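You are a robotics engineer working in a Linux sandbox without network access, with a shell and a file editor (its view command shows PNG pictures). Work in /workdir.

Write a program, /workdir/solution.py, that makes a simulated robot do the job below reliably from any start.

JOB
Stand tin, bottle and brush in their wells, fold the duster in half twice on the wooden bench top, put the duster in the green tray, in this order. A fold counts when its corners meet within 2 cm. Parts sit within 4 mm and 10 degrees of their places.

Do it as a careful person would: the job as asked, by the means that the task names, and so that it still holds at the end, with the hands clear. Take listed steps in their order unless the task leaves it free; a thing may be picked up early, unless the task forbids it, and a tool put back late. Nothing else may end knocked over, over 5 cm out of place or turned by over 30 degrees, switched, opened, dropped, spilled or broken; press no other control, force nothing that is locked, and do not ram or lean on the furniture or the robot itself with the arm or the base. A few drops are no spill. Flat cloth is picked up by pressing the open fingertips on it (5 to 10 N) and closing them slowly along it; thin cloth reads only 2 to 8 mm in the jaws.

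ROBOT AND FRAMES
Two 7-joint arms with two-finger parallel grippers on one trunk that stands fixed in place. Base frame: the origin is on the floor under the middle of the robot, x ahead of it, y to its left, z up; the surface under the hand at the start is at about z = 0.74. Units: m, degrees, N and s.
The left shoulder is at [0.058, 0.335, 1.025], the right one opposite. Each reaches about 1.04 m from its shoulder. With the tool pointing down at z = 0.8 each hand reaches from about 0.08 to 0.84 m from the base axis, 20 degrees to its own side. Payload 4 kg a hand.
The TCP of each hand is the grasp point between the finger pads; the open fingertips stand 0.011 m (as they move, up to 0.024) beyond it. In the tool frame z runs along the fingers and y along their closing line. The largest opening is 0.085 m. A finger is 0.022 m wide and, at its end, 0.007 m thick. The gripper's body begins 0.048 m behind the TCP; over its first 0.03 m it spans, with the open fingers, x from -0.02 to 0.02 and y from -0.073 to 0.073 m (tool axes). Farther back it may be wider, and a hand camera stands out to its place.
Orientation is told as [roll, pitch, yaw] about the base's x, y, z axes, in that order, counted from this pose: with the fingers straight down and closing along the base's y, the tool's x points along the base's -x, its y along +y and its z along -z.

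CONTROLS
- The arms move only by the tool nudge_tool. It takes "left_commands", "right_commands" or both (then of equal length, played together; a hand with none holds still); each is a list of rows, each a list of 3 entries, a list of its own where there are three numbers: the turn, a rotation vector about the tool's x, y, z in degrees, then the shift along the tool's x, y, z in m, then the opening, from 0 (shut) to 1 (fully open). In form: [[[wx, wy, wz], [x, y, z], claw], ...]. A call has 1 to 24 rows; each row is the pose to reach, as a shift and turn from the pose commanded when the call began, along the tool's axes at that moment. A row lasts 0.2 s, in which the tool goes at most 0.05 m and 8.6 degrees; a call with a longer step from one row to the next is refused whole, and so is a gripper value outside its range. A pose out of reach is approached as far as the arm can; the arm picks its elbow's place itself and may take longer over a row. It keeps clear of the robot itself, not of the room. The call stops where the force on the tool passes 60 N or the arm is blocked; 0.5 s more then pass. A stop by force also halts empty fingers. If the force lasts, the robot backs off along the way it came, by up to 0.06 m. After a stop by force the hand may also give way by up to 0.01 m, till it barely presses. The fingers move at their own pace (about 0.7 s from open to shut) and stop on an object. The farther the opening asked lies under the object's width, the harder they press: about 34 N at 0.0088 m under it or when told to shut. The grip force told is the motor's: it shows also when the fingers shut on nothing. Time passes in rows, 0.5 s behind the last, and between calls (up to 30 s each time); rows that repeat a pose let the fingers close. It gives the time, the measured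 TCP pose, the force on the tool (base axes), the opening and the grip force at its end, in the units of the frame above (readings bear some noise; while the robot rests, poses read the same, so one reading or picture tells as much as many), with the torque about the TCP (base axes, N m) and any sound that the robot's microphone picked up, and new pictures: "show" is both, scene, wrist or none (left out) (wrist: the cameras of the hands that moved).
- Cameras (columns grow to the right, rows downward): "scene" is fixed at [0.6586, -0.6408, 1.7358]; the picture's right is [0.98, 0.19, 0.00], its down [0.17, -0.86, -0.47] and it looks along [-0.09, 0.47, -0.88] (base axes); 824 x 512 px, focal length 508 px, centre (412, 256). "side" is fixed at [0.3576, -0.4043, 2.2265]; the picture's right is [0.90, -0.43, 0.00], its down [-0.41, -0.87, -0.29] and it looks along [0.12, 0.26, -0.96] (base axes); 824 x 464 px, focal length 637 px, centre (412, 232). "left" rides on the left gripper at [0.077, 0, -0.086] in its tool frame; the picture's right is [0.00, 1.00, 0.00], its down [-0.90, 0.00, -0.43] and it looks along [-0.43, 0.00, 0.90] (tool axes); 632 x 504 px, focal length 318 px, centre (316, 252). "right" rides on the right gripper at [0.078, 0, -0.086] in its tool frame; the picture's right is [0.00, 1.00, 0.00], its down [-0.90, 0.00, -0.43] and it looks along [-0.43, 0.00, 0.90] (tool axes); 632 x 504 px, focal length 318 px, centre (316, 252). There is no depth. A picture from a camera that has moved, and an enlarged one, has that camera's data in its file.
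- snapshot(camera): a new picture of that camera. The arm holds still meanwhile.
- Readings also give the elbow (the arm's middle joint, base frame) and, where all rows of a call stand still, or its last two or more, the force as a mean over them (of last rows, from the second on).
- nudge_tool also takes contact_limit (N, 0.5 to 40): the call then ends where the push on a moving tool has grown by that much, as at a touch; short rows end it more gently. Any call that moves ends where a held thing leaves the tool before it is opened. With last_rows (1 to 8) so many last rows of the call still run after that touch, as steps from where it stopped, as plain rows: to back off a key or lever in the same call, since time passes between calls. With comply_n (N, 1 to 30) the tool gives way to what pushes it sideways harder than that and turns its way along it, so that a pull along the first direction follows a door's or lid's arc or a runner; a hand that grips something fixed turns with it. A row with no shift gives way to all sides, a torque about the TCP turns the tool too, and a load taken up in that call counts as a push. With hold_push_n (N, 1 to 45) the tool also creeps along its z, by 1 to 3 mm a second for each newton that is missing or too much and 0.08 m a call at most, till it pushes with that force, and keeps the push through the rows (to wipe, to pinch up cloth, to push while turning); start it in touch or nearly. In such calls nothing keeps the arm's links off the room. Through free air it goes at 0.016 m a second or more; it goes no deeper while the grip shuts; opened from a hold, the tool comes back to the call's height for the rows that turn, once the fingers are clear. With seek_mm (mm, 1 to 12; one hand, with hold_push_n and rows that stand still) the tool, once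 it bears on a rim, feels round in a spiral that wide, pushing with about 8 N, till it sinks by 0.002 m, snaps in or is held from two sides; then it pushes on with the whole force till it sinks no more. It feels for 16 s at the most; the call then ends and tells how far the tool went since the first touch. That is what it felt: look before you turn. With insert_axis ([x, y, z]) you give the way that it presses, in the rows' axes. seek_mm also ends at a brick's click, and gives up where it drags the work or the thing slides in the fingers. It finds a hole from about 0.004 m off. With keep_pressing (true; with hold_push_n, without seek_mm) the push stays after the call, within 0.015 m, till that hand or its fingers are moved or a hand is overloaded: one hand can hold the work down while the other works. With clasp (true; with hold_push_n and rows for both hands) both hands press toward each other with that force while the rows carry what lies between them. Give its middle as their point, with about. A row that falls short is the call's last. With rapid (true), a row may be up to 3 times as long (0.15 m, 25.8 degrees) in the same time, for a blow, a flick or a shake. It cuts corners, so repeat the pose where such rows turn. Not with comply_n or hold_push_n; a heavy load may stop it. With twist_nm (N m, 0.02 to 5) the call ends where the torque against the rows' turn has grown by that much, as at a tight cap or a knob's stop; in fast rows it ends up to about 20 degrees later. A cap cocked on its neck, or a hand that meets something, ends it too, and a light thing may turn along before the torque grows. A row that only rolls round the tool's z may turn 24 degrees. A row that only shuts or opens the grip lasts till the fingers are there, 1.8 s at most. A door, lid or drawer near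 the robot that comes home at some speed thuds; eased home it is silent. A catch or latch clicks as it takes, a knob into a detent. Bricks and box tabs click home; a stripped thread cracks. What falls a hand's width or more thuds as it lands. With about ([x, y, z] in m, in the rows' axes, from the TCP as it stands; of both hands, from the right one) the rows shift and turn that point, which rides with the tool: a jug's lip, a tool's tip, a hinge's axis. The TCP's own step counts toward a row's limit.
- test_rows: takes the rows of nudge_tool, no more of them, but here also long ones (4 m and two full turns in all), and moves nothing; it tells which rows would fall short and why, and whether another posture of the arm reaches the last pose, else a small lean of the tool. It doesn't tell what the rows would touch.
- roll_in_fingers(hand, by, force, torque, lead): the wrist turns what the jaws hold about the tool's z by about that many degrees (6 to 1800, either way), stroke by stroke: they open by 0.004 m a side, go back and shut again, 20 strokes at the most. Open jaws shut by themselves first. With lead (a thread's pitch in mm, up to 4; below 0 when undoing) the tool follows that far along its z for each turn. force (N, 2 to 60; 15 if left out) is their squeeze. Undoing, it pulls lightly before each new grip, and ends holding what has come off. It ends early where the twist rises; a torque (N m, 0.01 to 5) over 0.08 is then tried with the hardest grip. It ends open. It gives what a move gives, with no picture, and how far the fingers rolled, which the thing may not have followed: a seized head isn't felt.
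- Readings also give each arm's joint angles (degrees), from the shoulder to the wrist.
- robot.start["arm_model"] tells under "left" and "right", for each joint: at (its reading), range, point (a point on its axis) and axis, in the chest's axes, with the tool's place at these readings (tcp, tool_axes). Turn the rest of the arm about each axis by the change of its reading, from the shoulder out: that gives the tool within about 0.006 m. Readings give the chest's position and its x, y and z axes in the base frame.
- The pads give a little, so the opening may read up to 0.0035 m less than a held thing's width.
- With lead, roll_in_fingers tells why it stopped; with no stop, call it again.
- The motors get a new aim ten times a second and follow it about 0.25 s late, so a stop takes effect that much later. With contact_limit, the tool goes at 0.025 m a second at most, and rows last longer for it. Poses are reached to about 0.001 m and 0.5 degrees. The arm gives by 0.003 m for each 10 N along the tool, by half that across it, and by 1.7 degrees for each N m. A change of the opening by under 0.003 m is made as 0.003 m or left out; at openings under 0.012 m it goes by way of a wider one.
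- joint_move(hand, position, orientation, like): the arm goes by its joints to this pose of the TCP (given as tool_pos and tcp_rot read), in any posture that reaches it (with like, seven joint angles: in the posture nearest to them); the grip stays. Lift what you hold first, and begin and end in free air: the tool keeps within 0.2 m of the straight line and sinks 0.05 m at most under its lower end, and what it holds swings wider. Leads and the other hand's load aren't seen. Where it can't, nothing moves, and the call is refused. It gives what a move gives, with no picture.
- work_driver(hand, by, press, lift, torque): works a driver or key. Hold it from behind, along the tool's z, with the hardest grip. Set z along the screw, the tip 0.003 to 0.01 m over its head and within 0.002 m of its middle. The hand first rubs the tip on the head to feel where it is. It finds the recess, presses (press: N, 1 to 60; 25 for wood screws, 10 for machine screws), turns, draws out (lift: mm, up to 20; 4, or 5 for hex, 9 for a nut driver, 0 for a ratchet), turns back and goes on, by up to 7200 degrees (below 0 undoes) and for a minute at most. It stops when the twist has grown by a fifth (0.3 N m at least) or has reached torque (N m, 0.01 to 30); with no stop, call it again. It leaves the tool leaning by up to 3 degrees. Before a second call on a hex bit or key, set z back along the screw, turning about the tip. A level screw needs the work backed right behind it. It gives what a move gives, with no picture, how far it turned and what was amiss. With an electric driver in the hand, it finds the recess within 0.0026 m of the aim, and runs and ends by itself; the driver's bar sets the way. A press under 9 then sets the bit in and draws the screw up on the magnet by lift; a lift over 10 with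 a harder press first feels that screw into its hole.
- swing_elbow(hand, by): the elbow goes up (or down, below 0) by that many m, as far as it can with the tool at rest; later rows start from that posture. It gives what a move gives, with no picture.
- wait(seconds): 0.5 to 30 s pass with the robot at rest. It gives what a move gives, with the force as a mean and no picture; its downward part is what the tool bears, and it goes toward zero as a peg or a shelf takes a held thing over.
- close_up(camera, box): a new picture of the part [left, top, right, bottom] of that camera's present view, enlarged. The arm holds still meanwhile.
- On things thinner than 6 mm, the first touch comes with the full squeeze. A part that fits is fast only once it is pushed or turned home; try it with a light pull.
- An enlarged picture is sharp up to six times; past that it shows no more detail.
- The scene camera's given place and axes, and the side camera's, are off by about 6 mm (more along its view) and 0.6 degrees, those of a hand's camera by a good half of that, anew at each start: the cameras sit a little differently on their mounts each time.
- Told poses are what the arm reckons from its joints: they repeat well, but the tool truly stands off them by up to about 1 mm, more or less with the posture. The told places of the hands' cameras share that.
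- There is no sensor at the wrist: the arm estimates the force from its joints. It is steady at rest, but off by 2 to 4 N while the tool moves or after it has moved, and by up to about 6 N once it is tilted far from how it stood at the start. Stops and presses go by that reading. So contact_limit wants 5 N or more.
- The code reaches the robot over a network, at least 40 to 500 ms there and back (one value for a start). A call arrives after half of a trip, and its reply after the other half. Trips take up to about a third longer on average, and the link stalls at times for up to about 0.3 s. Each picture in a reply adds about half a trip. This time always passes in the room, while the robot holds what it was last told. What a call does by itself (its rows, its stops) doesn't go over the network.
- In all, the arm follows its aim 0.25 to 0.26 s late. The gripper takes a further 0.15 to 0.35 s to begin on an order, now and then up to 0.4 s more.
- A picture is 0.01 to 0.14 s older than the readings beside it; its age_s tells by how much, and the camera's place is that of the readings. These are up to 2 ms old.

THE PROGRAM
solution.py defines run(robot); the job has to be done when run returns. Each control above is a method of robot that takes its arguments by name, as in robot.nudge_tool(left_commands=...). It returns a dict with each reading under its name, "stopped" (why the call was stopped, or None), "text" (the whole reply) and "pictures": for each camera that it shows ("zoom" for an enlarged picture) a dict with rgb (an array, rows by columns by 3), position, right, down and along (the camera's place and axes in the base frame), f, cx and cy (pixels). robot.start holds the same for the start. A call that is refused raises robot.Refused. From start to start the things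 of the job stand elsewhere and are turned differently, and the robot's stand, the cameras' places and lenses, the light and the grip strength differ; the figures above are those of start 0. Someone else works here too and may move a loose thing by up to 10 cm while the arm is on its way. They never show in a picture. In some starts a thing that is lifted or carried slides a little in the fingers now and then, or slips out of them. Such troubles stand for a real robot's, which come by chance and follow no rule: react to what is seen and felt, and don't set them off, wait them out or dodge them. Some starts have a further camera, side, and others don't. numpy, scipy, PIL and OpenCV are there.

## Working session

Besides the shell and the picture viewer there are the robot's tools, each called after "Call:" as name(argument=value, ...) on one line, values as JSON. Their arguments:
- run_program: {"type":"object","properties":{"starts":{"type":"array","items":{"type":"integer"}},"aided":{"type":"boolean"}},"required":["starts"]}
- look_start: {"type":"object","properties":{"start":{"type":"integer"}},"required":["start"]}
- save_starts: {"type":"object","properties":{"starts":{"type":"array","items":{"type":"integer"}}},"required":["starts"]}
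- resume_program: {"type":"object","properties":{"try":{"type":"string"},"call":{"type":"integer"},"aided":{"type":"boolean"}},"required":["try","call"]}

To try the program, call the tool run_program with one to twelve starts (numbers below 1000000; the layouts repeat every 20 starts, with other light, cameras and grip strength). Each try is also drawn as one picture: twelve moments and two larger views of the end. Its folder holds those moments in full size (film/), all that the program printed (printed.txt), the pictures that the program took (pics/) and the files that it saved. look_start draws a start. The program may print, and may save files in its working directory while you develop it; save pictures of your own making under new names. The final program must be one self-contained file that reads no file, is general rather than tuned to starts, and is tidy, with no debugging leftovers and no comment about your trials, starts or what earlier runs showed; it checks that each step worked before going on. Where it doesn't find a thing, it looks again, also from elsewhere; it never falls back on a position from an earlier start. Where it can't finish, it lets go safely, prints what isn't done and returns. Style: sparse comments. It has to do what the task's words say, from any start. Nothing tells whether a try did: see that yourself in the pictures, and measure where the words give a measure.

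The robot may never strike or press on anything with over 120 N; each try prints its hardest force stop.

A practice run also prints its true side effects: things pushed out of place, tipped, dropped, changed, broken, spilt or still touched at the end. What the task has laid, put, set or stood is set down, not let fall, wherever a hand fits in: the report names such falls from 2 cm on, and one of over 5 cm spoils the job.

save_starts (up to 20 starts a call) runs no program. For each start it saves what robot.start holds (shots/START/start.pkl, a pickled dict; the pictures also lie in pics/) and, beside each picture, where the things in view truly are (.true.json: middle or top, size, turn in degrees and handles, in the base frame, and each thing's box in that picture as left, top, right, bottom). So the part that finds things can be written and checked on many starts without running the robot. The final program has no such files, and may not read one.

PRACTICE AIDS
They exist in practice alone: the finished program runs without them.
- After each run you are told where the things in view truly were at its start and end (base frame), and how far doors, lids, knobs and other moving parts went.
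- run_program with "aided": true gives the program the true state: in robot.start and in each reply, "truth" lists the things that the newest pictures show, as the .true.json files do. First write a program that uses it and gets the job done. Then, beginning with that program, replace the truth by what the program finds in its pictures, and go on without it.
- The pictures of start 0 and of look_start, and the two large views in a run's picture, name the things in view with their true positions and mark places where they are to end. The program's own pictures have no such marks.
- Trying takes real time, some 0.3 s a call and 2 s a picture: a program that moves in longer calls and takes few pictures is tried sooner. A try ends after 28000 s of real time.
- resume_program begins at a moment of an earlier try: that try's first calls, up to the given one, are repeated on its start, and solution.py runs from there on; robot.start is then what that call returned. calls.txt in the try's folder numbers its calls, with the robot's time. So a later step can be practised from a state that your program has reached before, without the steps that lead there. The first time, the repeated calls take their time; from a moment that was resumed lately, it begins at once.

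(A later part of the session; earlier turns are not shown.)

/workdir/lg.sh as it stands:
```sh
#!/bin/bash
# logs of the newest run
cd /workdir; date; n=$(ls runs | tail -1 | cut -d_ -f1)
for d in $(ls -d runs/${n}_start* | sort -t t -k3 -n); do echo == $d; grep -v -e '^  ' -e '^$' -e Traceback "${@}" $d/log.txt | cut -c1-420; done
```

Call:
run_program(starts=[19,39,59,79,99,119], aided=true)

```text
start 19: the program ran to its end; ended at 73 s after 34 calls; force stops 0; side effects: duster is still touched; picture: runs/036_start19/film.png
truly, at the start (base frame, m): green tray middle [0.517, -0.289, 0.752], turned 8.0 degrees; polish tin middle [0.737, 0.274, 0.758], turned -163.0 degrees; oil bottle middle [0.587, 0.302, 0.789], turned 70.0 degrees; track brush middle [0.746, 0.182, 0.783], turned 177.0 degrees; duster middle [0.524, 0.049, 0.742], its own corners [[0.355, 0.195, 0.741], [0.376, -0.117, 0.741], [0.694, -0.093, 0.742], [0.669, 0.204, 0.741]], 98% lying open; wooden bench top top [0.562, -0.025, 0.74], turned 90.0 degrees; green tray top [0.478, -0.295, 0.744], turned 8.0 degrees; guide block middle [0.545, 0.455, 0.751], turned -90.0 degrees; rivet carton middle [0.56, -0.51, 0.748], turned 0.0 degrees; guide block middle [0.615, 0.455, 0.751], turned -90.0 degrees; roller carton middle [0.425, -0.51, 0.75], turned 0.0 degrees; sash stile middle [0.615, 0.53, 0.8], turned -180.0 degrees
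truly, at the end (base frame, m): green tray middle [0.517, -0.289, 0.752], turned 8.0 degrees; polish tin middle [0.737, 0.274, 0.758], turned -163.0 degrees; oil bottle middle [0.587, 0.302, 0.789], turned 70.0 degrees; track brush middle [0.746, 0.182, 0.783], turned 177.0 degrees; duster middle [0.507, 0.041, 0.75], its own corners [[0.436, 0.161, 0.743], [0.441, -0.082, 0.742], [0.439, -0.079, 0.741], [0.439, 0.163, 0.741]], 36% lying open; wooden bench top top [0.562, -0.025, 0.74], turned 90.0 degrees; green tray top [0.478, -0.295, 0.744], turned 8.0 degrees; guide block middle [0.545, 0.455, 0.751], turned -90.0 degrees; guide block middle [0.615, 0.455, 0.751], turned -90.0 degrees
truly, parts that move: brown card box right front ear turns from 90 (shut) to 0 (open) degrees: -0 at the start, -0 to -0 on the way, -0 at the end; brown card box inner wall turns from 90 (shut) to 0 (open) degrees: -0 at the start, -0 to -0 on the way, -0 at the end; brown card box wall top turns from 90 (shut) to 0 (open) degrees: -0 at the start, -0 to -0 on the way, -0 at the end; brown card box front wall turns from 90 (shut) to 0 (open) degrees: -0 at the start, -0 to -0 on the way, -0 at the end; brown card box right side turns from 90 (shut) to 0 (open) degrees: 0 at the start, 0 to 0 on the way, 0 at the end; brown card box left front ear turns from 90 (shut) to 0 (open) degrees: -0 at the start, -0 to -0 on the way, -0 at the end

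start 39: the program ran to its end; ended at 97 s after 39 calls; force stops 0; side effects: none; picture: runs/036_start39/film.png
truly, at the start (base frame, m): green tray middle [0.517, -0.289, 0.752], turned 8.0 degrees; polish tin middle [0.737, 0.274, 0.758], turned -163.0 degrees; oil bottle middle [0.587, 0.302, 0.789], turned 70.0 degrees; track brush middle [0.746, 0.182, 0.783], turned 177.0 degrees; duster middle [0.524, 0.049, 0.742], its own corners [[0.355, 0.195, 0.741], [0.376, -0.117, 0.741], [0.694, -0.093, 0.742], [0.669, 0.204, 0.741]], 98% lying open; wooden bench top top [0.562, -0.025, 0.74], turned 90.0 degrees; green tray top [0.478, -0.295, 0.744], turned 8.0 degrees; guide block middle [0.545, 0.455, 0.751], turned -90.0 degrees; guide block middle [0.615, 0.455, 0.751], turned -90.0 degrees; sash stile middle [0.615, 0.53, 0.8], turned -180.0 degrees; sash roller middle [0.52, 0.54, 0.758], turned -90.0 degrees; rivet carton middle [0.56, -0.51, 0.748], turned 0.0 degrees; roller carton middle [0.425, -0.51, 0.75], turned 0.0 degrees
truly, at the end (base frame, m): green tray middle [0.517, -0.289, 0.752], turned 8.0 degrees; polish tin middle [0.737, 0.274, 0.758], turned -163.0 degrees; oil bottle middle [0.587, 0.302, 0.789], turned 70.0 degrees; track brush middle [0.746, 0.182, 0.783], turned 177.0 degrees; duster middle [0.502, -0.005, 0.744], its own corners [[0.418, 0.061, 0.742], [0.445, 0.042, 0.741], [0.427, 0.069, 0.741], [0.427, 0.076, 0.744]], 27% lying open; wooden bench top top [0.562, -0.025, 0.74], turned 90.0 degrees; green tray top [0.478, -0.295, 0.744], turned 8.0 degrees; roller carton middle [0.425, -0.51, 0.75], turned 0.0 degrees; rivet carton middle [0.56, -0.51, 0.748], turned 0.0 degrees
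truly, parts that move: brown card box right front ear turns from 90 (shut) to 0 (open) degrees: -0 at the start, -0 to -0 on the way, -0 at the end; brown card box inner wall turns from 90 (shut) to 0 (open) degrees: -0 at the start, -0 to -0 on the way, -0 at the end; brown card box wall top turns from 90 (shut) to 0 (open) degrees: -0 at the start, -0 to -0 on the way, -0 at the end; brown card box front wall turns from 90 (shut) to 0 (open) degrees: -0 at the start, -0 to -0 on the way, -0 at the end; brown card box right side turns from 90 (shut) to 0 (open) degrees: 0 at the start, 0 to 0 on the way, 0 at the end; brown card box left front ear turns from 90 (shut) to 0 (open) degrees: -0 at the start, -0 to -0 on the way, -0 at the end

start 59: the program ran to its end; ended at 80 s after 35 calls; force stops 0; side effects: none; picture: runs/036_start59/film.png
truly, at the start (base frame, m): green tray middle [0.517, -0.289, 0.752], turned 8.0 degrees; polish tin middle [0.737, 0.274, 0.758], turned -163.0 degrees; oil bottle middle [0.587, 0.302, 0.789], turned 70.0 degrees; track brush middle [0.746, 0.182, 0.783], turned 177.0 degrees; duster middle [0.524, 0.049, 0.742], its own corners [[0.355, 0.195, 0.741], [0.376, -0.117, 0.741], [0.694, -0.093, 0.742], [0.669, 0.204, 0.741]], 98% lying open; wooden bench top top [0.562, -0.025, 0.74], turned 90.0 degrees; green tray top [0.478, -0.295, 0.744], turned 8.0 degrees; guide block middle [0.545, 0.455, 0.751], turned -90.0 degrees; guide block middle [0.615, 0.455, 0.751], turned -90.0 degrees; sash stile middle [0.615, 0.53, 0.8], turned -180.0 degrees; sash roller middle [0.52, 0.54, 0.758], turned -90.0 degrees; rivet carton middle [0.56, -0.51, 0.748], turned 0.0 degrees; roller carton middle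 [0.425, -0.51, 0.75], turned 0.0 degrees; sash stile middle [0.615, 0.615, 0.8], turned -180.0 degrees
truly, at the end (base frame, m): green tray middle [0.517, -0.289, 0.752], turned 8.0 degrees; polish tin middle [0.737, 0.274, 0.758], turned -163.0 degrees; oil bottle middle [0.587, 0.302, 0.789], turned 70.0 degrees; track brush middle [0.746, 0.182, 0.783], turned 177.0 degrees; duster middle [0.493, -0.003, 0.744], its own corners [[0.403, 0.059, 0.746], [0.409, 0.054, 0.741], [0.41, 0.066, 0.743], [0.413, 0.067, 0.745]], 27% lying open; wooden bench top top [0.562, -0.025, 0.74], turned 90.0 degrees; green tray top [0.478, -0.295, 0.744], turned 8.0 degrees; roller carton middle [0.425, -0.51, 0.75], turned 0.0 degrees; rivet carton middle [0.56, -0.51, 0.748], turned 0.0 degrees
truly, parts that move: brown card box right front ear turns from 90 (shut) to 0 (open) degrees: -0 at the start, -0 to -0 on the way, -0 at the end; brown card box inner wall turns from 90 (shut) to 0 (open) degrees: -0 at the start, -0 to -0 on the way, -0 at the end; brown card box wall top turns from 90 (shut) to 0 (open) degrees: -0 at the start, -0 to -0 on the way, -0 at the end; brown card box front wall turns from 90 (shut) to 0 (open) degrees: -0 at the start, -0 to -0 on the way, -0 at the end; brown card box right side turns from 90 (shut) to 0 (open) degrees: 0 at the start, 0 to 0 on the way, 0 at the end; brown card box left front ear turns from 90 (shut) to 0 (open) degrees: -0 at the start, -0 to -0 on the way, -0 at the end

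start 79: the program ran to its end; ended at 89 s after 32 calls; force stops 0; side effects: duster is still touched; picture: runs/036_start79/film.png
truly, at the start (base frame, m): green tray middle [0.517, -0.289, 0.752], turned 8.0 degrees; polish tin middle [0.737, 0.274, 0.758], turned -163.0 degrees; oil bottle middle [0.587, 0.302, 0.789], turned 70.0 degrees; track brush middle [0.746, 0.182, 0.783], turned 177.0 degrees; duster middle [0.524, 0.049, 0.742], its own corners [[0.355, 0.195, 0.741], [0.376, -0.117, 0.741], [0.694, -0.093, 0.742], [0.669, 0.204, 0.741]], 98% lying open; wooden bench top top [0.562, -0.025, 0.74], turned 90.0 degrees; green tray top [0.478, -0.295, 0.744], turned 8.0 degrees; rivet carton middle [0.56, -0.51, 0.748], turned 0.0 degrees; roller carton middle [0.425, -0.51, 0.75], turned 0.0 degrees; guide block middle [0.545, 0.455, 0.751], turned -90.0 degrees
truly, at the end (base frame, m): green tray middle [0.517, -0.289, 0.752], turned 8.0 degrees; polish tin middle [0.737, 0.274, 0.758], turned -163.0 degrees; oil bottle middle [0.587, 0.302, 0.789], turned 70.0 degrees; track brush middle [0.746, 0.182, 0.783], turned 177.0 degrees; duster middle [0.504, 0.04, 0.746], its own corners [[0.439, 0.18, 0.743], [0.445, -0.103, 0.743], [0.445, -0.105, 0.741], [0.445, 0.185, 0.741]], 43% lying open; wooden bench top top [0.562, -0.025, 0.74], turned 90.0 degrees; green tray top [0.478, -0.295, 0.744], turned 8.0 degrees; guide block middle [0.545, 0.455, 0.751], turned -90.0 degrees; guide block middle [0.615, 0.455, 0.751], turned -90.0 degrees
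truly, parts that move: brown card box right front ear turns from 90 (shut) to 0 (open) degrees: -0 at the start, -0 to -0 on the way, -0 at the end; brown card box inner wall turns from 90 (shut) to 0 (open) degrees: -0 at the start, -0 to -0 on the way, -0 at the end; brown card box wall top turns from 90 (shut) to 0 (open) degrees: -0 at the start, -0 to -0 on the way, -0 at the end; brown card box front wall turns from 90 (shut) to 0 (open) degrees: -0 at the start, -0 to -0 on the way, -0 at the end; brown card box right side turns from 90 (shut) to 0 (open) degrees: 0 at the start, 0 to 0 on the way, 0 at the end; brown card box left front ear turns from 90 (shut) to 0 (open) degrees: -0 at the start, -0 to -0 on the way, -0 at the end

start 99: the program ran to its end; ended at 95 s after 39 calls; force stops 0; side effects: none; picture: runs/036_start99/film.png
truly, at the start (base frame, m): green tray middle [0.517, -0.289, 0.752], turned 8.0 degrees; polish tin middle [0.737, 0.274, 0.758], turned -163.0 degrees; oil bottle middle [0.587, 0.302, 0.789], turned 70.0 degrees; track brush middle [0.746, 0.182, 0.783], turned 177.0 degrees; duster middle [0.524, 0.049, 0.742], its own corners [[0.355, 0.195, 0.741], [0.376, -0.117, 0.741], [0.694, -0.093, 0.742], [0.669, 0.204, 0.741]], 98% lying open; wooden bench top top [0.562, -0.025, 0.74], turned 90.0 degrees; green tray top [0.478, -0.295, 0.744], turned 8.0 degrees; guide block middle [0.545, 0.455, 0.751], turned -90.0 degrees; guide block middle [0.615, 0.455, 0.751], turned -90.0 degrees; sash stile middle [0.615, 0.53, 0.8], turned -180.0 degrees; sash roller middle [0.52, 0.54, 0.758], turned -90.0 degrees; rivet carton middle [0.56, -0.51, 0.748], turned 0.0 degrees; roller carton middle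 [0.425, -0.51, 0.75], turned 0.0 degrees
truly, at the end (base frame, m): green tray middle [0.517, -0.289, 0.752], turned 8.0 degrees; polish tin middle [0.737, 0.274, 0.758], turned -163.0 degrees; oil bottle middle [0.587, 0.302, 0.789], turned 70.0 degrees; track brush middle [0.746, 0.182, 0.783], turned 177.0 degrees; duster middle [0.495, 0.001, 0.745], its own corners [[0.407, 0.062, 0.746], [0.404, 0.048, 0.741], [0.404, 0.064, 0.742], [0.417, 0.068, 0.745]], 26% lying open; wooden bench top top [0.562, -0.025, 0.74], turned 90.0 degrees; green tray top [0.478, -0.295, 0.744], turned 8.0 degrees; roller carton middle [0.425, -0.51, 0.75], turned 0.0 degrees; rivet carton middle [0.56, -0.51, 0.748], turned 0.0 degrees
truly, parts that move: brown card box right front ear turns from 90 (shut) to 0 (open) degrees: -0 at the start, -0 to -0 on the way, -0 at the end; brown card box inner wall turns from 90 (shut) to 0 (open) degrees: -0 at the start, -0 to -0 on the way, -0 at the end; brown card box wall top turns from 90 (shut) to 0 (open) degrees: -0 at the start, -0 to -0 on the way, -0 at the end; brown card box front wall turns from 90 (shut) to 0 (open) degrees: -0 at the start, -0 to -0 on the way, -0 at the end; brown card box right side turns from 90 (shut) to 0 (open) degrees: 0 at the start, 0 to 0 on the way, 0 at the end; brown card box left front ear turns from 90 (shut) to 0 (open) degrees: -0 at the start, -0 to -0 on the way, -0 at the end

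start 119: the program ran to its end; ended at 99 s after 39 calls; force stops 0; side effects: none; picture: runs/036_start119/film.png
truly, at the start (base frame, m): green tray middle [0.517, -0.289, 0.752], turned 8.0 degrees; polish tin middle [0.737, 0.274, 0.758], turned -163.0 degrees; oil bottle middle [0.587, 0.302, 0.789], turned 70.0 degrees; track brush middle [0.746, 0.182, 0.783], turned 177.0 degrees; duster middle [0.524, 0.049, 0.742], its own corners [[0.355, 0.195, 0.741], [0.376, -0.117, 0.741], [0.694, -0.093, 0.742], [0.669, 0.204, 0.741]], 98% lying open; wooden bench top top [0.562, -0.025, 0.74], turned 90.0 degrees; green tray top [0.478, -0.295, 0.744], turned 8.0 degrees; guide block middle [0.545, 0.455, 0.751], turned -90.0 degrees; guide block middle [0.615, 0.455, 0.751], turned -90.0 degrees; sash stile middle [0.615, 0.53, 0.8], turned -180.0 degrees; sash roller middle [0.52, 0.54, 0.758], turned -90.0 degrees
truly, at the end (base frame, m): green tray middle [0.517, -0.289, 0.752], turned 8.0 degrees; polish tin middle [0.737, 0.274, 0.758], turned -163.0 degrees; oil bottle middle [0.587, 0.302, 0.789], turned 70.0 degrees; track brush middle [0.746, 0.182, 0.783], turned 177.0 degrees; duster middle [0.504, -0.009, 0.744], its own corners [[0.418, 0.055, 0.745], [0.424, 0.047, 0.741], [0.426, 0.064, 0.742], [0.43, 0.072, 0.744]], 27% lying open; wooden bench top top [0.562, -0.025, 0.74], turned 90.0 degrees; green tray top [0.478, -0.295, 0.744], turned 8.0 degrees; roller carton middle [0.425, -0.51, 0.75], turned 0.0 degrees; rivet carton middle [0.56, -0.51, 0.748], turned 0.0 degrees
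truly, parts that move: brown card box right front ear turns from 90 (shut) to 0 (open) degrees: -0 at the start, -0 to -0 on the way, -0 at the end; brown card box inner wall turns from 90 (shut) to 0 (open) degrees: -0 at the start, -0 to -0 on the way, -0 at the end; brown card box wall top turns from 90 (shut) to 0 (open) degrees: -0 at the start, -0 to -0 on the way, -0 at the end; brown card box front wall turns from 90 (shut) to 0 (open) degrees: -0 at the start, -0 to -0 on the way, -0 at the end; brown card box right side turns from 90 (shut) to 0 (open) degrees: 0 at the start, 0 to 0 on the way, 0 at the end; brown card box left front ear turns from 90 (shut) to 0 (open) degrees: -0 at the start, -0 to -0 on the way, -0 at the end
```

```bash
cd /workdir && ./lg.sh -e '^tray way' -e '^packet' -e '0.9. yaw.* top2.$' -e 'pinch w2../2..$' -e 'shut w' -e OFF
```

```text
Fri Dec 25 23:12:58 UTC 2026
== runs/036_start19
{}
45s seen [158.1 321.3] 0.98 yaw0 top11 0-3(-6 -2 2) 1-2(-2 -4 2) len 319 317
aim spine [134.5  -0.9] loose [30.6 -2.3]
58s pinch w2.3/60.8
60s up w40.3/60.8 top22 0-3(-4 -4 2) 1-2(1 -2 1) len 314 316
65s pinch w2.9/60.8
flat [-159.  160.] drawn [ 41. -40.] 60
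69s up w2.9/60.8 top55 0-3(-3 -1 2) 1-2(2 -3 1) len 243 241
72s up w2.9/0.0 top55 0-3(-3 -2 2) 1-2(2 -3 1) len 243 242
<run_path>.Trouble: lost
== runs/036_start39
{'psi': -18, 'in1': 0.02}
43s seen [156.9 322.1] 0.98 yaw1 top14 0-3(-7 -6 2) 1-2(-3 -7 2) len 318 317
aim spine [130.5  -0.4] loose [31.2 -1.9]
62s pinch w2.4/62.0
63s up w40.4/62.0 top24 0-3(-5 -7 2) 1-2(1 -4 1) len 313 316
73s pinch w7.2/62.0
flat [-163.  158.] drawn [ 24. -21.] 60
76s up w3.2/62.0 top50 0-3(-5 -7 2) 1-2(4 1 2) len 274 282
85s up w3.2/3.6 top50 0-3(-6 -6 2) 1-2(1 0 2) len 252 258
89s hang w3.2/3.6 top201 MAX 19 0-3(-13 -3 14) 1-2(1 -7 6) 3-2(5 10 -1)
97s up w36.4/36.0 top20 MAX 39 0-3(-9 -15 -2) 1-2(18 -27 0) 3-2(0 7 3)
== runs/036_start59
{'in1': 0.024, 'psi': -6}
48s seen [159.2 318.9] 0.97 yaw0 top9 0-3(-7 1 1) 1-2(-3 0 2) len 319 318
aim spine [131.    2.4] loose [34.7  1.4]
62s pinch w3.6/60.1
flat [-160.  159.] drawn [ 24. -22.] 60
65s up w3.9/60.1 top38 0-3(-6 2 1) 1-2(-1 -1 2) len 286 283
69s up w3.9/5.7 top38 0-3(-7 2 1) 1-2(-2 1 1) len 268 267
73s hang w3.6/4.7 top190 MAX 20 0-3(-17 0 11) 1-2(-2 -11 5) 3-2(4 2 3)
80s up w35.6/35.9 top19 MAX 14 0-3(-10 -8 1) 1-2(-1 -12 -2) 3-2(3 1 2)
== runs/036_start79
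{'in1': 0.02, 'in0': 0.045}
50s seen [157.2 321. ] 0.98 yaw-0 top14 0-3(-8 -3 2) 1-2(-2 -4 2) len 318 317
aim spine [132.3   0.3] loose [41.5 -1.2]
70s pinch w6.3/59.2
flat [-159.  161.] drawn [ 17. -16.] 60
flat [-159.  161.] drawn [ 20. -23.] 68
75s up w2.1/59.2 top37 0-3(-7 -5 2) 1-2(2 -1 1) len 286 290
89s up w2.1/0.0 top36 0-3(-6 -5 2) 1-2(0 2 2) len 283 290
<run_path>.Trouble: lost
== runs/036_start99
{'in1': 0.014, 'tip': 0.016, 'psi': -6}
47s seen [156.9 319. ] 0.98 yaw0 top5 0-3(-6 0 1) 1-2(-3 -2 2) len 319 317
aim spine [137.9   1. ] loose [32.2 -0.3]
62s pinch w8.4/59.2
flat [-160.  160.] drawn [19. -7.] 60
flat [-160.  160.] drawn [ 26. -13.] 73
flat [-160.  160.] drawn [ 28. -17.] 76
68s up w2.8/59.2 top35 0-3(-3 1 2) 1-2(0 0 2) len 285 284
83s up w2.8/4.8 top36 0-3(-4 0 1) 1-2(-3 4 1) len 270 274
88s hang w2.8/4.4 top189 MAX 25 0-3(-12 0 8) 1-2(-3 -18 9) 3-2(11 1 0)
95s up w36.0/36.4 top27 MAX 24 0-3(-10 -6 1) 1-2(0 -16 -1) 3-2(13 4 3)
== runs/036_start119
{'in1': 0.028, 'tip': 0.016}
45s seen [158.1 319.8] 0.97 yaw1 top11 0-3(-6 -3 2) 1-2(-1 -5 2) len 318 316
aim spine [122.8  -1.1] loose [31.3 -2.5]
64s pinch w2.0/59.5
65s up w40.0/59.5 top17 0-3(-4 -7 2) 1-2(2 0 2) len 310 317
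75s pinch w5.5/59.5
flat [-160.  158.] drawn [ 27. -23.] 60
79s up w3.2/59.5 top46 0-3(-5 -7 2) 1-2(3 5 2) len 269 281
88s up w3.2/3.5 top46 0-3(-10 -10 1) 1-2(1 2 2) len 256 268
92s hang w3.2/3.5 top201 MAX 23 0-3(-14 -2 18) 1-2(1 -9 8) 3-2(5 10 -4)
99s up w36.0/36.0 top24 MAX 26 0-3(-12 -17 1) 1-2(-2 -17 -1) 3-2(4 8 2)
```

```bash
cd /workdir; ls; ls dev; cat mk.sh lg.sh; cat dev/c.py
```

```text
__pycache__
bundle.pkl
dev
ds.py
dump.py
lay.py
ld.py
lg.sh
mk.sh
mkres.py
mont.py
mounts.pkl
pad0.pkl
pics
rep.sh
rl.sh
rr.sh
runs
shots
show.sh
solution.py
start0
t1.py
t10.py
t11.py
t12.py
t13.py
t14.py
t15.py
t16.py
t17.py
t18.py
t19.py
t2.py
t3.py
t4.py
t5.py
t6.py
t7.py
t8.py
t9.py
tools.py
v
base.py
c.py
c_corner.py
c_old.py
c_tent0.py
c_tent1.py
c_tent2.py
c_tent3.py
d.py
e1.py
e10.py
e11.py
e12.py
e13.py
e2.py
e3.py
e4.py
e5.py
e6.py
e7.py
e8.py
e9.py
f.py
j.py
m.py
r1.py
r2.py
r3.py
r4.py
r5.py
res.py
v.py
x.py
x1.py
#!/bin/bash
cd /workdir; cat "$@" > solution.py; python3 -m py_compile solution.py
#!/bin/bash
# logs of the newest run
cd /workdir; date; n=$(ls runs | tail -1 | cut -d_ -f1)
for d in $(ls -d runs/${n}_start* | sort -t t -k3 -n); do echo == $d; grep -v -e '^  ' -e '^$' -e Traceback "${@}" $d/log.txt | cut -c1-420; done


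class Span:
    """The hands on one line of the duster.

    p is the middle between their fingertips and turn the line's bearing from the right hand to the left one. Each
    hand leans toward the other by its splay, and ahead by its tilt; a tilted hand keeps its lower finger on the line.
    """

    def __init__(self, p, turn, half, yaws, splay=(0, 0), tilt=(0, 0), gap=0.0):
        self.p, self.turn, self.half, self.yaws = np.array(p, float), turn, half, yaws
        self.splay, self.tilt, self.gap = splay, np.array(tilt) * np.ones(2), gap

    def but(self, **changes):
        return Span(**{**vars(self), **changes})

    def moved(self, shift):
        return self.but(p=self.p + shift)

    def raised(self, height):
        return self.but(p=at(self.p, BENCH + height))

    @property
    def ahead(self):
        return heading(self.turn + 90)

    def __getitem__(self, hand):
        index, outward = HANDS.index(hand), heading(self.turn) * SIGN[hand]
        pose = Pose(self.p + outward * self.half, self.turn + self.yaws[index],
                    self.ahead * self.tilt[index] - outward * self.splay[index], self.gap)
        closing = pose.axes[:, 1] * np.sign(pose.axes[:, 1] @ self.ahead)
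        return pose.backed(reach(self.gap)).moved(closing * self.gap / 2 * min(self.tilt[index] / 20, 1))

    def drag(self, run=0.21, early=0):
        """The way down to this line that draws the hanging duster flat ahead of it."""
        track = (run, 0.163, early), (run - 0.04, 0.118, max(early, 0.3)), (0.042, 0.01, 1), (0.028, 0, 1), (0, 0, 1)
        return [self.but(tilt=self.tilt * share).moved(self.ahead * far + Z * high) for far, high, share in track]


class Folding(Stowing):
    """Folding the duster twice and putting it in the tray."""

    def survey_cloth(self, near, z=BENCH + 0.002):
        def found(view):
            self.spot_tray(view)
            self.cloth = find_cloth(view, lambda p: self.on_top(p, -0.005), z)
            if self.cloth and not self.cloth.whole and (view := self.overlook(self.cloth.centre, 0.4)):
                self.cloth = find_cloth(view, lambda p: self.on_top(p, -0.005), z)
            return self.cloth and self.cloth.whole

        if not self.search(near, found):
            raise Trouble('the duster is nowhere to be seen')
        self.dus('seen')
        return self.cloth

    def follow(self, hands, *spans, step=0.02):
        if len(hands) == 2:
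            return self.move_both(*spans, step=step)
        return self.move(hands[0], *(span[hands[0]] for span in spans), step=step)

    def room_along(self, hands, way):
        """The least clearance of the hands on a way and as they let go at its end."""
        end = way[-1].but(gap=0.036)
        return min(self.room(h, [span[h] for span in way] + [end[h], end[h].backed(0.045)]) for h in hands)

    def gather(self, span):
        """Bring the empty hands together over the top."""
        for hand in sorted(HANDS, key=self.is_parked):
            self.play({hand: self.way(hand, span[hand])})

    def has_cloth(self, hands):
        return all(0.0012 < self.width(hand) < 0.012 for hand in hands)

    def pinch(self, hands, span):
        """Press the open fingertips on the cloth and close them along it."""
        self.play({h: [span[h].backed(-0.0017 * i) for i in (1, 2, 3)] for h in hands}, hold_push_n=7.5)
        self.play({h: [self.pose(h).but(gap=gap) for gap in np.linspace(span.gap, 0, 7)[1:]] for h in hands},
                  hold_push_n=7.5)
        self.play({h: [self.pose(h).moved(Z * 0.001 * i) for i in (1, 2, 3)] for h in hands})
        self.dus('pinch')
        return self.has_cloth(hands)

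    def shut(self, hand, span, sink=0.0):
        shares = np.r_[np.linspace(0, 1, 7)[1:], 1]
        self.play({hand: [span.but(gap=span.gap * (1 - share)).moved(-Z * sink * share)[hand] for share in shares]})
        self.dus('shut')
        return self.has_cloth([hand])

    def lay(self, hands, way):
        lost = self.follow(hands, way[0], step=0.025)
        if len(hands) == 2 and way[0].half < 0.1: self.dus('hang')
        lost = lost or self.follow(hands, *way[1:])
        if lost: print('LOST', lost)
        end = way[-1].but(gap=0.036)
        self.follow(hands, end.but(gap=0.013), end.but(gap=0.026), end)
        away = {h: end[h].backed(0.045) if end.tilt.any() else end[h].moved(Z * 0.05 - end.ahead * 0.02) for h in hands}
        self.play({h: self.trace(self.pose(h), [pose], 0.015) + self.trace(pose, [pose.moved(Z * 0.05)]) for h, pose in away.items()})

    def is_bare(self, span, beyond, half):
        """Whether the top is bare over a rectangle that starts at a span's line."""
        grid = np.stack(np.meshgrid(np.linspace(-half, half, 7), np.linspace(0, beyond, 7), 0), -1).reshape(-1, 3)
        points = span.p + grid @ spin(Z * span.turn).T
        return self.on_top(points, 0.005).all() and not self.on_tray(points, 0.025).any()

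    def fold_once(self, cloth, sure):
        """Pinch the middles of two opposite edges, lift the duster by that line and lay it down doubled."""
        left, right = np.mean(cloth.side(3), 0), np.mean(cloth.side(1), 0)
        span = Span((left + right) / 2, bearing(left - right), np.linalg.norm(left - right) / 2 - 0.02, (self.P['psi'], self.P['psi'] - 180), gap=0.04)
        self.gather(span.raised(0.13))
        if not (sure or all(cloth.still_lies(self.look(hand)) for hand in HANDS)):
            return cloth.centre
        self.move_both(span.raised(0.0075))
        self.pinch(HANDS, span.raised(0.0075))
        span = span.but(half=SIDE / 2 - 0.02, gap=0, yaws=(0, -180))
        self.move_both(span.raised(0.172), step=0.025)
        x = np.clip(0.55, self.low[0] + 0.22, self.high[0] - 0.17)
        ends = (span.but(p=[x, y, BENCH + 0.006], turn=90) for y in np.arange(-0.2, 0.3, 0.01))
        end = max(ends, key=lambda end: self.is_bare(end, 0.2, 0.165) - abs(end.p[1] - 0.04))
        self.lay(HANDS, end.but(tilt=self.P['tilt1']).drag())
        return end.p + end.ahead * SIDE / 4

    def ends(self, hand, point, way):
        """How far the duster reaches to either side of a point on it."""
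        view, offsets = self.look(hand), np.arange(-0.19, 0.19, 0.001)
        blue = view.has('blue', view.project(at(point, BENCH + 0.002) + offsets[:, None] * way)[None])[0]
        return offsets[blue][[0, -1]] if blue.any() else np.zeros(2)

    def entry(self):
        """The bearing, as near as may be to the right, at which the duster can be drawn in over a bare wall."""
        return min((wrap(self.tray.yaw + side) for side in (0, 90, -90)), key=lambda way: abs(wrap(way + 90)))

    def packet_way(self, span):
        """Where to lay the twice folded duster: before the tray, in line with its way in."""
        entry = self.entry() if abs(self.entry() + 90) < 55 else -90
        wanted, options = self.tray.middle - heading(entry) * 0.2, []
        for x, y, turn in product(np.arange(-0.15, 0.16, 0.03), (0, 0.03, 0.06, 0.1, 0.14, 0.2), range(-30, 31, 10)):
            end = span.but(p=wanted + [x, y, 0], turn=turn).raised(0.011)
            if self.is_bare(end.moved(-end.ahead * 0.06), 0.27, 0.09):
                options.append((0.1 * np.hypot(x, y) + 2e-4 * abs(turn - entry - 90), end))
        best = (-np.inf, None)
        for cost, end in sorted(options, key=lambda option: option[0])[:60]:
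            for tilt in ((15, self.P['tilt']), (15, 20), (5, 20)):
                if best[0] < 0.015 - cost + 3e-4 * sum(tilt):
                    way = end.but(tilt=tilt).drag(0.22, self.P['early'])
                    merit = min(self.room_along(HANDS, way), 0.015) - cost + 3e-4 * sum(tilt)
                    best = max(best, (merit, way), key=lambda option: option[0])
        end = best[1][-1]
        print('packet', round(best[0], 4), (end.p - wanted) * 1000, end.turn, end.tilt, round(entry))
        return best[1]

    def fold_again(self, cloth, sure):
        """Lift the middle of the first fold till a ridge runs across both layers, and fold along that ridge."""
        P = self.P
        middle = (np.mean(cloth.side(2), 0) + np.mean(cloth.side(0), 0)) / 2
        across = np.cross(unit(cloth.corners[3] - cloth.corners[2]), Z)
        loose, spine = cloth.edge(middle, -across) + across * P['in0'], cloth.edge(middle, across) - across * P['in1']
        span = Span((loose + spine) / 2, bearing(across), np.linalg.norm(spine - loose) / 2, (180, -180), (0, 25), gap=P['fgap'])
        self.aim(spine, loose)
        wide = span.but(gap=0.06).raised(P['tip'])
        self.gather({'left': span.raised(0.11)['left'], 'right': wide['right'].backed(0.11)})
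        if not (sure or all(cloth.still_lies(self.look(hand)) for hand in HANDS)):
            return cloth.centre
        self.move_both({'left': span.raised(0.012)['left'], 'right': wide['right'].backed(0.055)})
        flat = self.ends('right', loose + across * 0.02, span.ahead)
        self.pinch(['left'], span.raised(0.012))
        if self.width('left') < 0.003:
            self.follow(['left'], span.but(gap=0).raised(0.012), span.but(gap=0.02).raised(0.013), span.raised(0.014))
            self.dus('up')
            self.pinch(['left'], span.raised(0.012))
        span, height = span.but(gap=0), 0.06
        for _ in range(4):
            self.follow(['left'], span.raised(height), step=0.012)
            drawn = self.ends('right', loose + across * 0.02, span.ahead) - flat
            missing = P['take'] - (drawn[0] - drawn[1])
            print('flat', flat * 1000, 'drawn', drawn * 1000, round(height * 1000))
            if missing < 0.004:
                break
            height += min(missing * 0.7, 0.015)
        self.follow(['left'], span.raised(P['tip'] + P['over'] - P['sink']), step=0.012)
        self.dus('up')
        wide = wide.moved(span.ahead * (drawn + flat).mean())
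        self.follow(['right'], wide)
        self.shut('right', wide, P['sink']); self.dus('up')
        if self.width('right') < 0.002: raise Trouble('lost')
        span = span.but(half=span.half + P['stretch'])
        self.move_both(span.raised(0.172), step=0.025)
        way = self.packet_way(span)
        self.lay(HANDS, way)
        return way[-1].p + way[-1].ahead * SIDE / 4

    def tray_end(self, entry, tilt, yaw):
        return Span(self.tray.middle + heading(entry) * 0.067 + Z * 0.009, entry + 90, 0, (yaw, yaw), tilt=tilt)

    def drawn_way(self, span, tilt):
        """The way on which the duster trails behind the hand, over the tray's wall and in."""
        end = self.tray_end(self.entry(), tilt, span.yaws[1])
        outside = np.clip((span.p - end.p) @ end.ahead - 0.05, 0.14, 0.22)
        points = np.r_[np.linspace(span.p, end.p + end.ahead * outside, 8)[1:],
                       np.linspace(end.p + end.ahead * outside, end.p + end.ahead * 0.015, 12)[1:]]
        way, tail = [span.moved(span.ahead * 0.003).raised(self.P['high'])], span.p + span.ahead * 0.09
        for point, share in zip(points, np.linspace(0, 1, len(points)) ** 2):
            tail = point + unit(at(tail - point, 0)) * 0.09
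            turn = wrap(bearing(tail - point) - 90) * (1 - share) + end.turn * share
            way.append(span.but(p=point, turn=turn, tilt=span.tilt + (tilt - span.tilt) * share).raised(self.P['high']))
        return way + [end]

    def hung_way(self, span, side, flip, tilt):
        """The way on which the duster is lifted clear and laid in the tray."""
        end = self.tray_end(self.tray.yaw + side, tilt, 0)
        way = end.but(yaws=(easy_yaw('right', end.p, end.turn + flip) - end.turn,) * 2).drag()
        return [span.but(tilt=0).moved(span.ahead * 0.09).raised(0.19), way[0].moved(Z * 0.02)] + way[1:]

    def tray_way(self, span):
        tilts = (32, 24, 16, 8, 0)
        if abs(self.entry() + 90) < 55 and not self.P.get('hang'):
            ways = [self.drawn_way(span, tilt) for tilt in tilts]
        else:
            ways = [self.hung_way(span, *how) for how in product((0, 90, -90), (0, 180), tilts)]
        way = max(ways, key=lambda way: min(self.room_along(['right'], way), 0.01) + 2e-4 * way[-1].tilt[1])
        print('tray way', len(way), way[-1].tilt, round(self.room_along(['right'], way), 4))
        return way

    def scoop(self, cloth, sure):
        """Slide one finger under the second fold and grip it."""
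        hand, P = 'right', self.P
        along = unit(cloth.corners[2] - cloth.corners[1])
        inward = np.cross(Z, along)
        spot = cloth.edge(cloth.centre, -inward) + inward * P['under']
        span = Span(spot, bearing(along), 0, (0, -180), tilt=40, gap=0.04).raised(0.006)
        self.go(hand, span.moved(Z * 0.08 - inward * 0.04)[hand])
        if not (sure or cloth.still_lies(self.look(hand))):
            return None
        self.follow([hand], span.moved(Z * 0.03 - inward * 0.035), span.moved(-inward * 0.028), step=0.03)
        self.follow([hand], span, step=0.006)
        self.shut(hand, span)
        return span.but(gap=0)

    def straighten(self, cloth, sure):
        span = self.scoop(cloth, sure)
        end = span.moved(-span.ahead * 0.06).raised(0.009)
        self.lay(['right'], [span.moved(-span.ahead * 0.01).raised(0.015), end])
        return end.p + end.ahead * SIDE / 4

    def put_away(self, cloth, sure):
        self.lay(['right'], self.tray_way(self.scoop(cloth, sure)))
        return self.tray.middle

    def duster(self):
        spot = self.cloth.centre if self.cloth else None
        for step, z in ((self.fold_once, 0.002), (self.fold_again, 0.002)):
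            spot = step(self.survey_cloth(spot, BENCH + z), True)
        self.dus('up')
```

```bash
cd /workdir; cat dev/m.py; cat dev/d.py; cat dev/r5.py; cat dev/r4.py
```

```text
from functools import cached_property
from itertools import product

import cv2
import numpy as np
from scipy.ndimage import binary_fill_holes, binary_opening, label
from scipy.optimize import least_squares, minimize
from scipy.spatial.transform import Rotation

X, Y, Z = np.eye(3)
DOWN = np.diag([-1.0, 1.0, -1.0])
HANDS = ('left', 'right')
SIGN = {'left': 1, 'right': -1}
JAWS = 0.085
BENCH = 0.74
SIDE = 0.315
SAFE = 0.89
HOVER = 0.1
TOP_SIZE = np.array([0.472, 0.848])


def unit(v):
    v = np.asarray(v, float)
    return v / np.linalg.norm(v)


def heading(degrees):
    return np.array([np.cos(np.radians(degrees)), np.sin(np.radians(degrees)), 0.0])


def bearing(v):
    return float(np.degrees(np.arctan2(v[1], v[0])))


def wrap(degrees, period=360):
    return (degrees + period / 2) % period - period / 2


def at(p, z):
    return np.array([p[0], p[1], z], float)


def spin(rotvec):
    return Rotation.from_rotvec(rotvec, degrees=True).as_matrix()


def azimuth(hand, p):
    return bearing(np.asarray(p) - [0.06, 0.33 * SIGN[hand], 0])


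class Pose:
    """A hand's place, its yaw, the lean of its fingers (degrees, toward a level direction) and its opening."""
    FIELDS = ('p', 'yaw', 'lean', 'gap')

    def __init__(self, p, yaw, lean=(0, 0, 0), gap=JAWS):
        self.p, self.yaw, self.lean, self.gap = np.array(p, float), yaw, np.array(lean, float), gap

    def but(self, **changes):
        return Pose(**{**{k: getattr(self, k) for k in self.FIELDS}, **changes})

    def moved(self, shift):
        return self.but(p=self.p + shift)

    def backed(self, distance):
        return self.moved(-distance * self.axes[:, 2])

    def toward(self, other, t):
        return Pose(*(getattr(self, k) * (1 - t) + getattr(other, k) * t for k in self.FIELDS))

    @cached_property
    def axes(self):
        return spin(np.cross(self.lean, Z)) @ spin(Z * self.yaw) @ DOWN


class Arms:
    def __init__(self, robot):
        self.robot = robot
        self.state = dict(robot.start)
        self.gap = {h: JAWS if self.state[h + '_gripper_force'] < 5 else 0.0 for h in HANDS}

    def call(self, name, **arguments):
        reply = getattr(self.robot, name)(**arguments)
        self.state.update(reply)
        return reply

    def width(self, hand):
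        return self.state[hand + '_width']

    def pose(self, hand):
        p = np.array(self.state[hand + '_tool_pos'])
        axes = Rotation.from_euler('xyz', self.state[hand + '_tcp_rot'], degrees=True).as_matrix() @ DOWN
        level = at(axes[:, 2], 0)
        size = np.linalg.norm(level)
        lean = level / max(size, 1e-9) * np.degrees(np.arctan2(size, -axes[2, 2]))
        yaw = bearing(-(spin(np.cross(lean, Z)).T @ axes)[:, 0])
        rough = azimuth(hand, p) + SIGN[hand] * (180 - self.state[hand + '_joint angles'][6])
        return Pose(p, rough + wrap(yaw - rough), lean, self.gap[hand])

    def is_at(self, hand, pose):
        now = self.pose(hand)
        return np.linalg.norm(now.p - pose.p) < 0.01 and np.linalg.norm(now.axes - pose.axes) < 0.1

    def trace(self, start, poses, step=0.045, turn=8.0):
        rows = []
        for end in poses:
            angle = abs(end.yaw - start.yaw) + np.linalg.norm(end.lean - start.lean)
            count = max(1, int(np.ceil(max(np.linalg.norm(end.p - start.p) / step, angle / turn))))
            rows += [start.toward(end, (i + 1) / count) for i in range(count)]
            start = end
        return rows

    def commands(self, hand, rows):
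        now = self.pose(hand)
        back = now.axes.T
        return [[Rotation.from_matrix(back @ row.axes).as_rotvec(degrees=True).tolist(),
                 (back @ (row.p - now.p)).tolist(), float(np.clip(row.gap / JAWS, 0, 1))] for row in rows]

    def play(self, tracks, **options):
        count = max(map(len, tracks.values()))
        tracks = {h: rows + rows[-1:] * (count - len(rows)) for h, rows in tracks.items()}
        for first in range(0, count, 24):
            part = {h: rows[first:first + 24] for h, rows in tracks.items()}
            commands = {h + '_commands': self.commands(h, rows) for h, rows in part.items()}
            self.gap.update({h: rows[-1].gap for h, rows in part.items()})
            stopped = self.call('nudge_tool', **commands, **options)['stopped']
            if stopped:
                return stopped
        return None

    def move(self, hand, *poses, step=0.045, turn=8.0, **options):
        return self.play({hand: self.trace(self.pose(hand), poses, step, turn)}, **options)

    def move_both(self, *pairs, step=0.045):
        tracks = {h: [] for h in HANDS}
        last = {h: self.pose(h) for h in HANDS}
        for pair in pairs:
            count = max(len(self.trace(last[h], [pair[h]], step)) for h in HANDS)
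            for h in HANDS:
                tracks[h] += [last[h].toward(pair[h], (i + 1) / count) for i in range(count)]
            last = pair
        return self.play(tracks)

    def snap(self, camera):
        return self.call('snapshot', camera=camera)['pictures'][camera]

import traceback,time,os,re
_log=open('log.txt','w')
np.set_printoptions(precision=1,suppress=True,linewidth=200)
def print(*a):
    _log.write(' '.join(str(x) for x in a)+'\n'); _log.flush()
NAME={'tin':'polish tin','bottle':'oil bottle','brush':'track brush'}
def variant(): return int(re.search(r'start(\d+)', os.getcwd()).group(1))//20
def thing(a,name): return next((t for t in a.state.get('truth',[]) if t['name']==name),None)
def note(a,tag,item,hand):
    t=thing(a,NAME[item.name]); p=a.pose(hand); g=thing(a,'green tray')
    s=f"{a.state['time']:.0f}s {tag} w{a.width(hand)*1000:.1f} F{np.round(a.state[hand+'_wrist_force']).astype(int)}"
    if t:
        c=np.array(t['centre']); s+=f" inhand{(c-p.p)@p.axes*1000} tilt{t['tilt']} z{(t['foot_top_z'][0]-BENCH)*1000:.0f}"
        if g: s+=f" well{(c-Tray(*g['centre'][:2],g['yaw']).well(item))[:2]*1000} tray{(a.tray.origin-g['centre'])[:2]*1000}"
    if tag=='seek': s+=' '+' '.join(l for l in a.state['text'].split('\n') if not l.startswith(('left_','right_','time','chest')))[:300]
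    print(s)
Workplace.note=note
def dus(a,tag=''):
    t=thing(a,'duster') or (tag=='seen' and getattr(a,'ld',None)); s=f"{a.state['time']:.0f}s {tag} w{a.width('left')*1000:.1f}/{a.width('right')*1000:.1f}"
    if tag=='seen': s=f"{a.state['time']:.0f}s seen {a.cloth.size*1000} {a.cloth.fill:.2f} yaw{a.cloth.yaw:.0f}"
    if tag=='down': s+=' z'+' '.join('%.1f'%((a.pose(h).backed(-reach(a.width(h))).p[2]-BENCH)*1000) for h in HANDS)
    if t and tag.split()[0] in('seen','hang','up'):
        C=np.array(t['own_corners']); D=lambda i,j: round(1000*np.linalg.norm(C[i]-C[j])); V=lambda i,j:'(%d %d %d)'%tuple(np.round((C[i]-C[j])*1000))
        s+=f" top{(t['top_z']-.74)*1000:.0f}"
        if D(0,1)<100: s+=f" MAX {max(D(i,j) for i in range(4) for j in range(4))} 0-3{V(0,3)} 1-2{V(1,2)} 3-2{V(3,2)}"
        elif D(0,3)<100: s+=f" 0-3{V(0,3)} 1-2{V(1,2)} len {D(0,1)} {D(3,2)}"
    if tag=='hang' and not t: return
    if 0: v=a.last_view; c=v.project(a.cloth.centre).astype(int); a.call('close_up',camera=a.last_hand,box=[int(max(c[0]-100,0)),int(max(c[1]-80,0)),int(c[0]+100),int(c[1]+80)])
    print(s)
Workplace.dus=dus

import pickle
_look=Workplace.look
def look(a,hand):
    pic=a.snap(hand)
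    if 'truth' in a.state and 0:
        d={k:v for k,v in pic.items() if k!='rgb'}; d['jpg']=cv2.imencode('.png',pic['rgb'])[1]
        a.dump=getattr(a,'dump',0)+1
        pickle.dump(dict(pic=d,mount=a.mount[hand],gains=a.gains[hand],truth=a.state['truth'],hand=hand,time=a.state['time'],seated=[i.name for i in a.seated],width=a.width(hand),
          tray=a.tray and (*a.tray.origin[:2],a.tray.yaw),low=a.low,high=a.high),open('look%03d.pkl'%a.dump,'wb'))
    a.ld=thing(a,'duster'); a.last_hand=hand; a.last_view=View(pic,a.mount[hand],a.gains[hand]); return a.last_view
Workplace.look=look
_play=Arms.play
def play(a,tracks,**o):
    r=_play(a,tracks,**o)
    for h,rows in tracks.items():
        e=np.linalg.norm(a.pose(h).p-rows[-1].p); ang=np.degrees(Rotation.from_matrix(a.pose(h).axes.T@rows[-1].axes).magnitude())
        if not o and (r or e>0.007 or ang>2.5):
            print('OFF',f"{a.state['time']:.0f}s",h,round(e*1000),round(ang),rows[-1].p*1000,round(rows[-1].yaw),rows[-1].lean,a.state[h+'_joint angles'],' '.join(l for l in a.state['text'].split('\n') if not l.startswith(('left_','right_','time','chest')) and 'allow a turn' not in l)[:200])
    return r
Arms.play=play
def zoom(a,p,r=0.2,cam='scene'):
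    if not hasattr(a,'scene'): a.scene=View(a.snap(cam))
    v=a.scene; c=v.project(p); s=r*v.focal/np.linalg.norm(p-v.place)
    a.call('close_up',camera=cam,box=[int(max(0,c[0]-s)),int(max(0,c[1]-s*.8)),int(min(824,c[0]+s)),int(min(512,c[1]+s*.8))])

def wrist(a,h): a.call('close_up',camera=h,box=[176,180,456,404])
Workplace.wrist=wrist

def aim(a,spine,loose):
    C=np.array(a.ld['own_corners']); m=(C[2]+C[3])/2; u=unit(C[3]-C[2]); v=np.cross(u,Z)
    print('aim spine',np.array([(spine-m)@v,(spine-m)@u])*1000,'loose',np.array([(loose-m)@v,(loose-m)@u])*1000)
Workplace.aim=aim
def run(robot):
    a=Folding(robot); k=variant()%6
    a.P=dict(in0=0.035,in1=0.016,fgap=0.04,early=1,stretch=0.001,tilt=35,take=0.044,tip=0.02,over=0.002,under=0.009,high=0.045,psi=-12,tilt1=12,sink=0)
    V=[{},dict(psi=-18,in1=0.02),dict(in1=0.024,psi=-6),dict(in1=0.02,in0=0.045),dict(in1=0.014,tip=0.016,psi=-6),dict(in1=0.028,tip=0.016)][k]; a.P.update(V); print(V)
    try:
        a.begin()
        a.duster()
    except Exception: print(traceback.format_exc())
def run(robot):
    a=Folding(robot); k=variant()%3
    a.P=dict(low1=0.03,iron=[0,0.007,0.004][k],pitch=45,gap=0.08,inset=0.014,push=10,track=((0.33,0.24,0),(0.3,0.195,0.1),(0.2,0.14,0.4),(0.045,0.02,1),(0.028,0.01,1),(0.008,0.01,1)))
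    print('iron',a.P['iron'])
    try:
        a.begin()
        for it in a.items: a.stand(it)
        a.duster()
    except Exception: print(traceback.format_exc())
```

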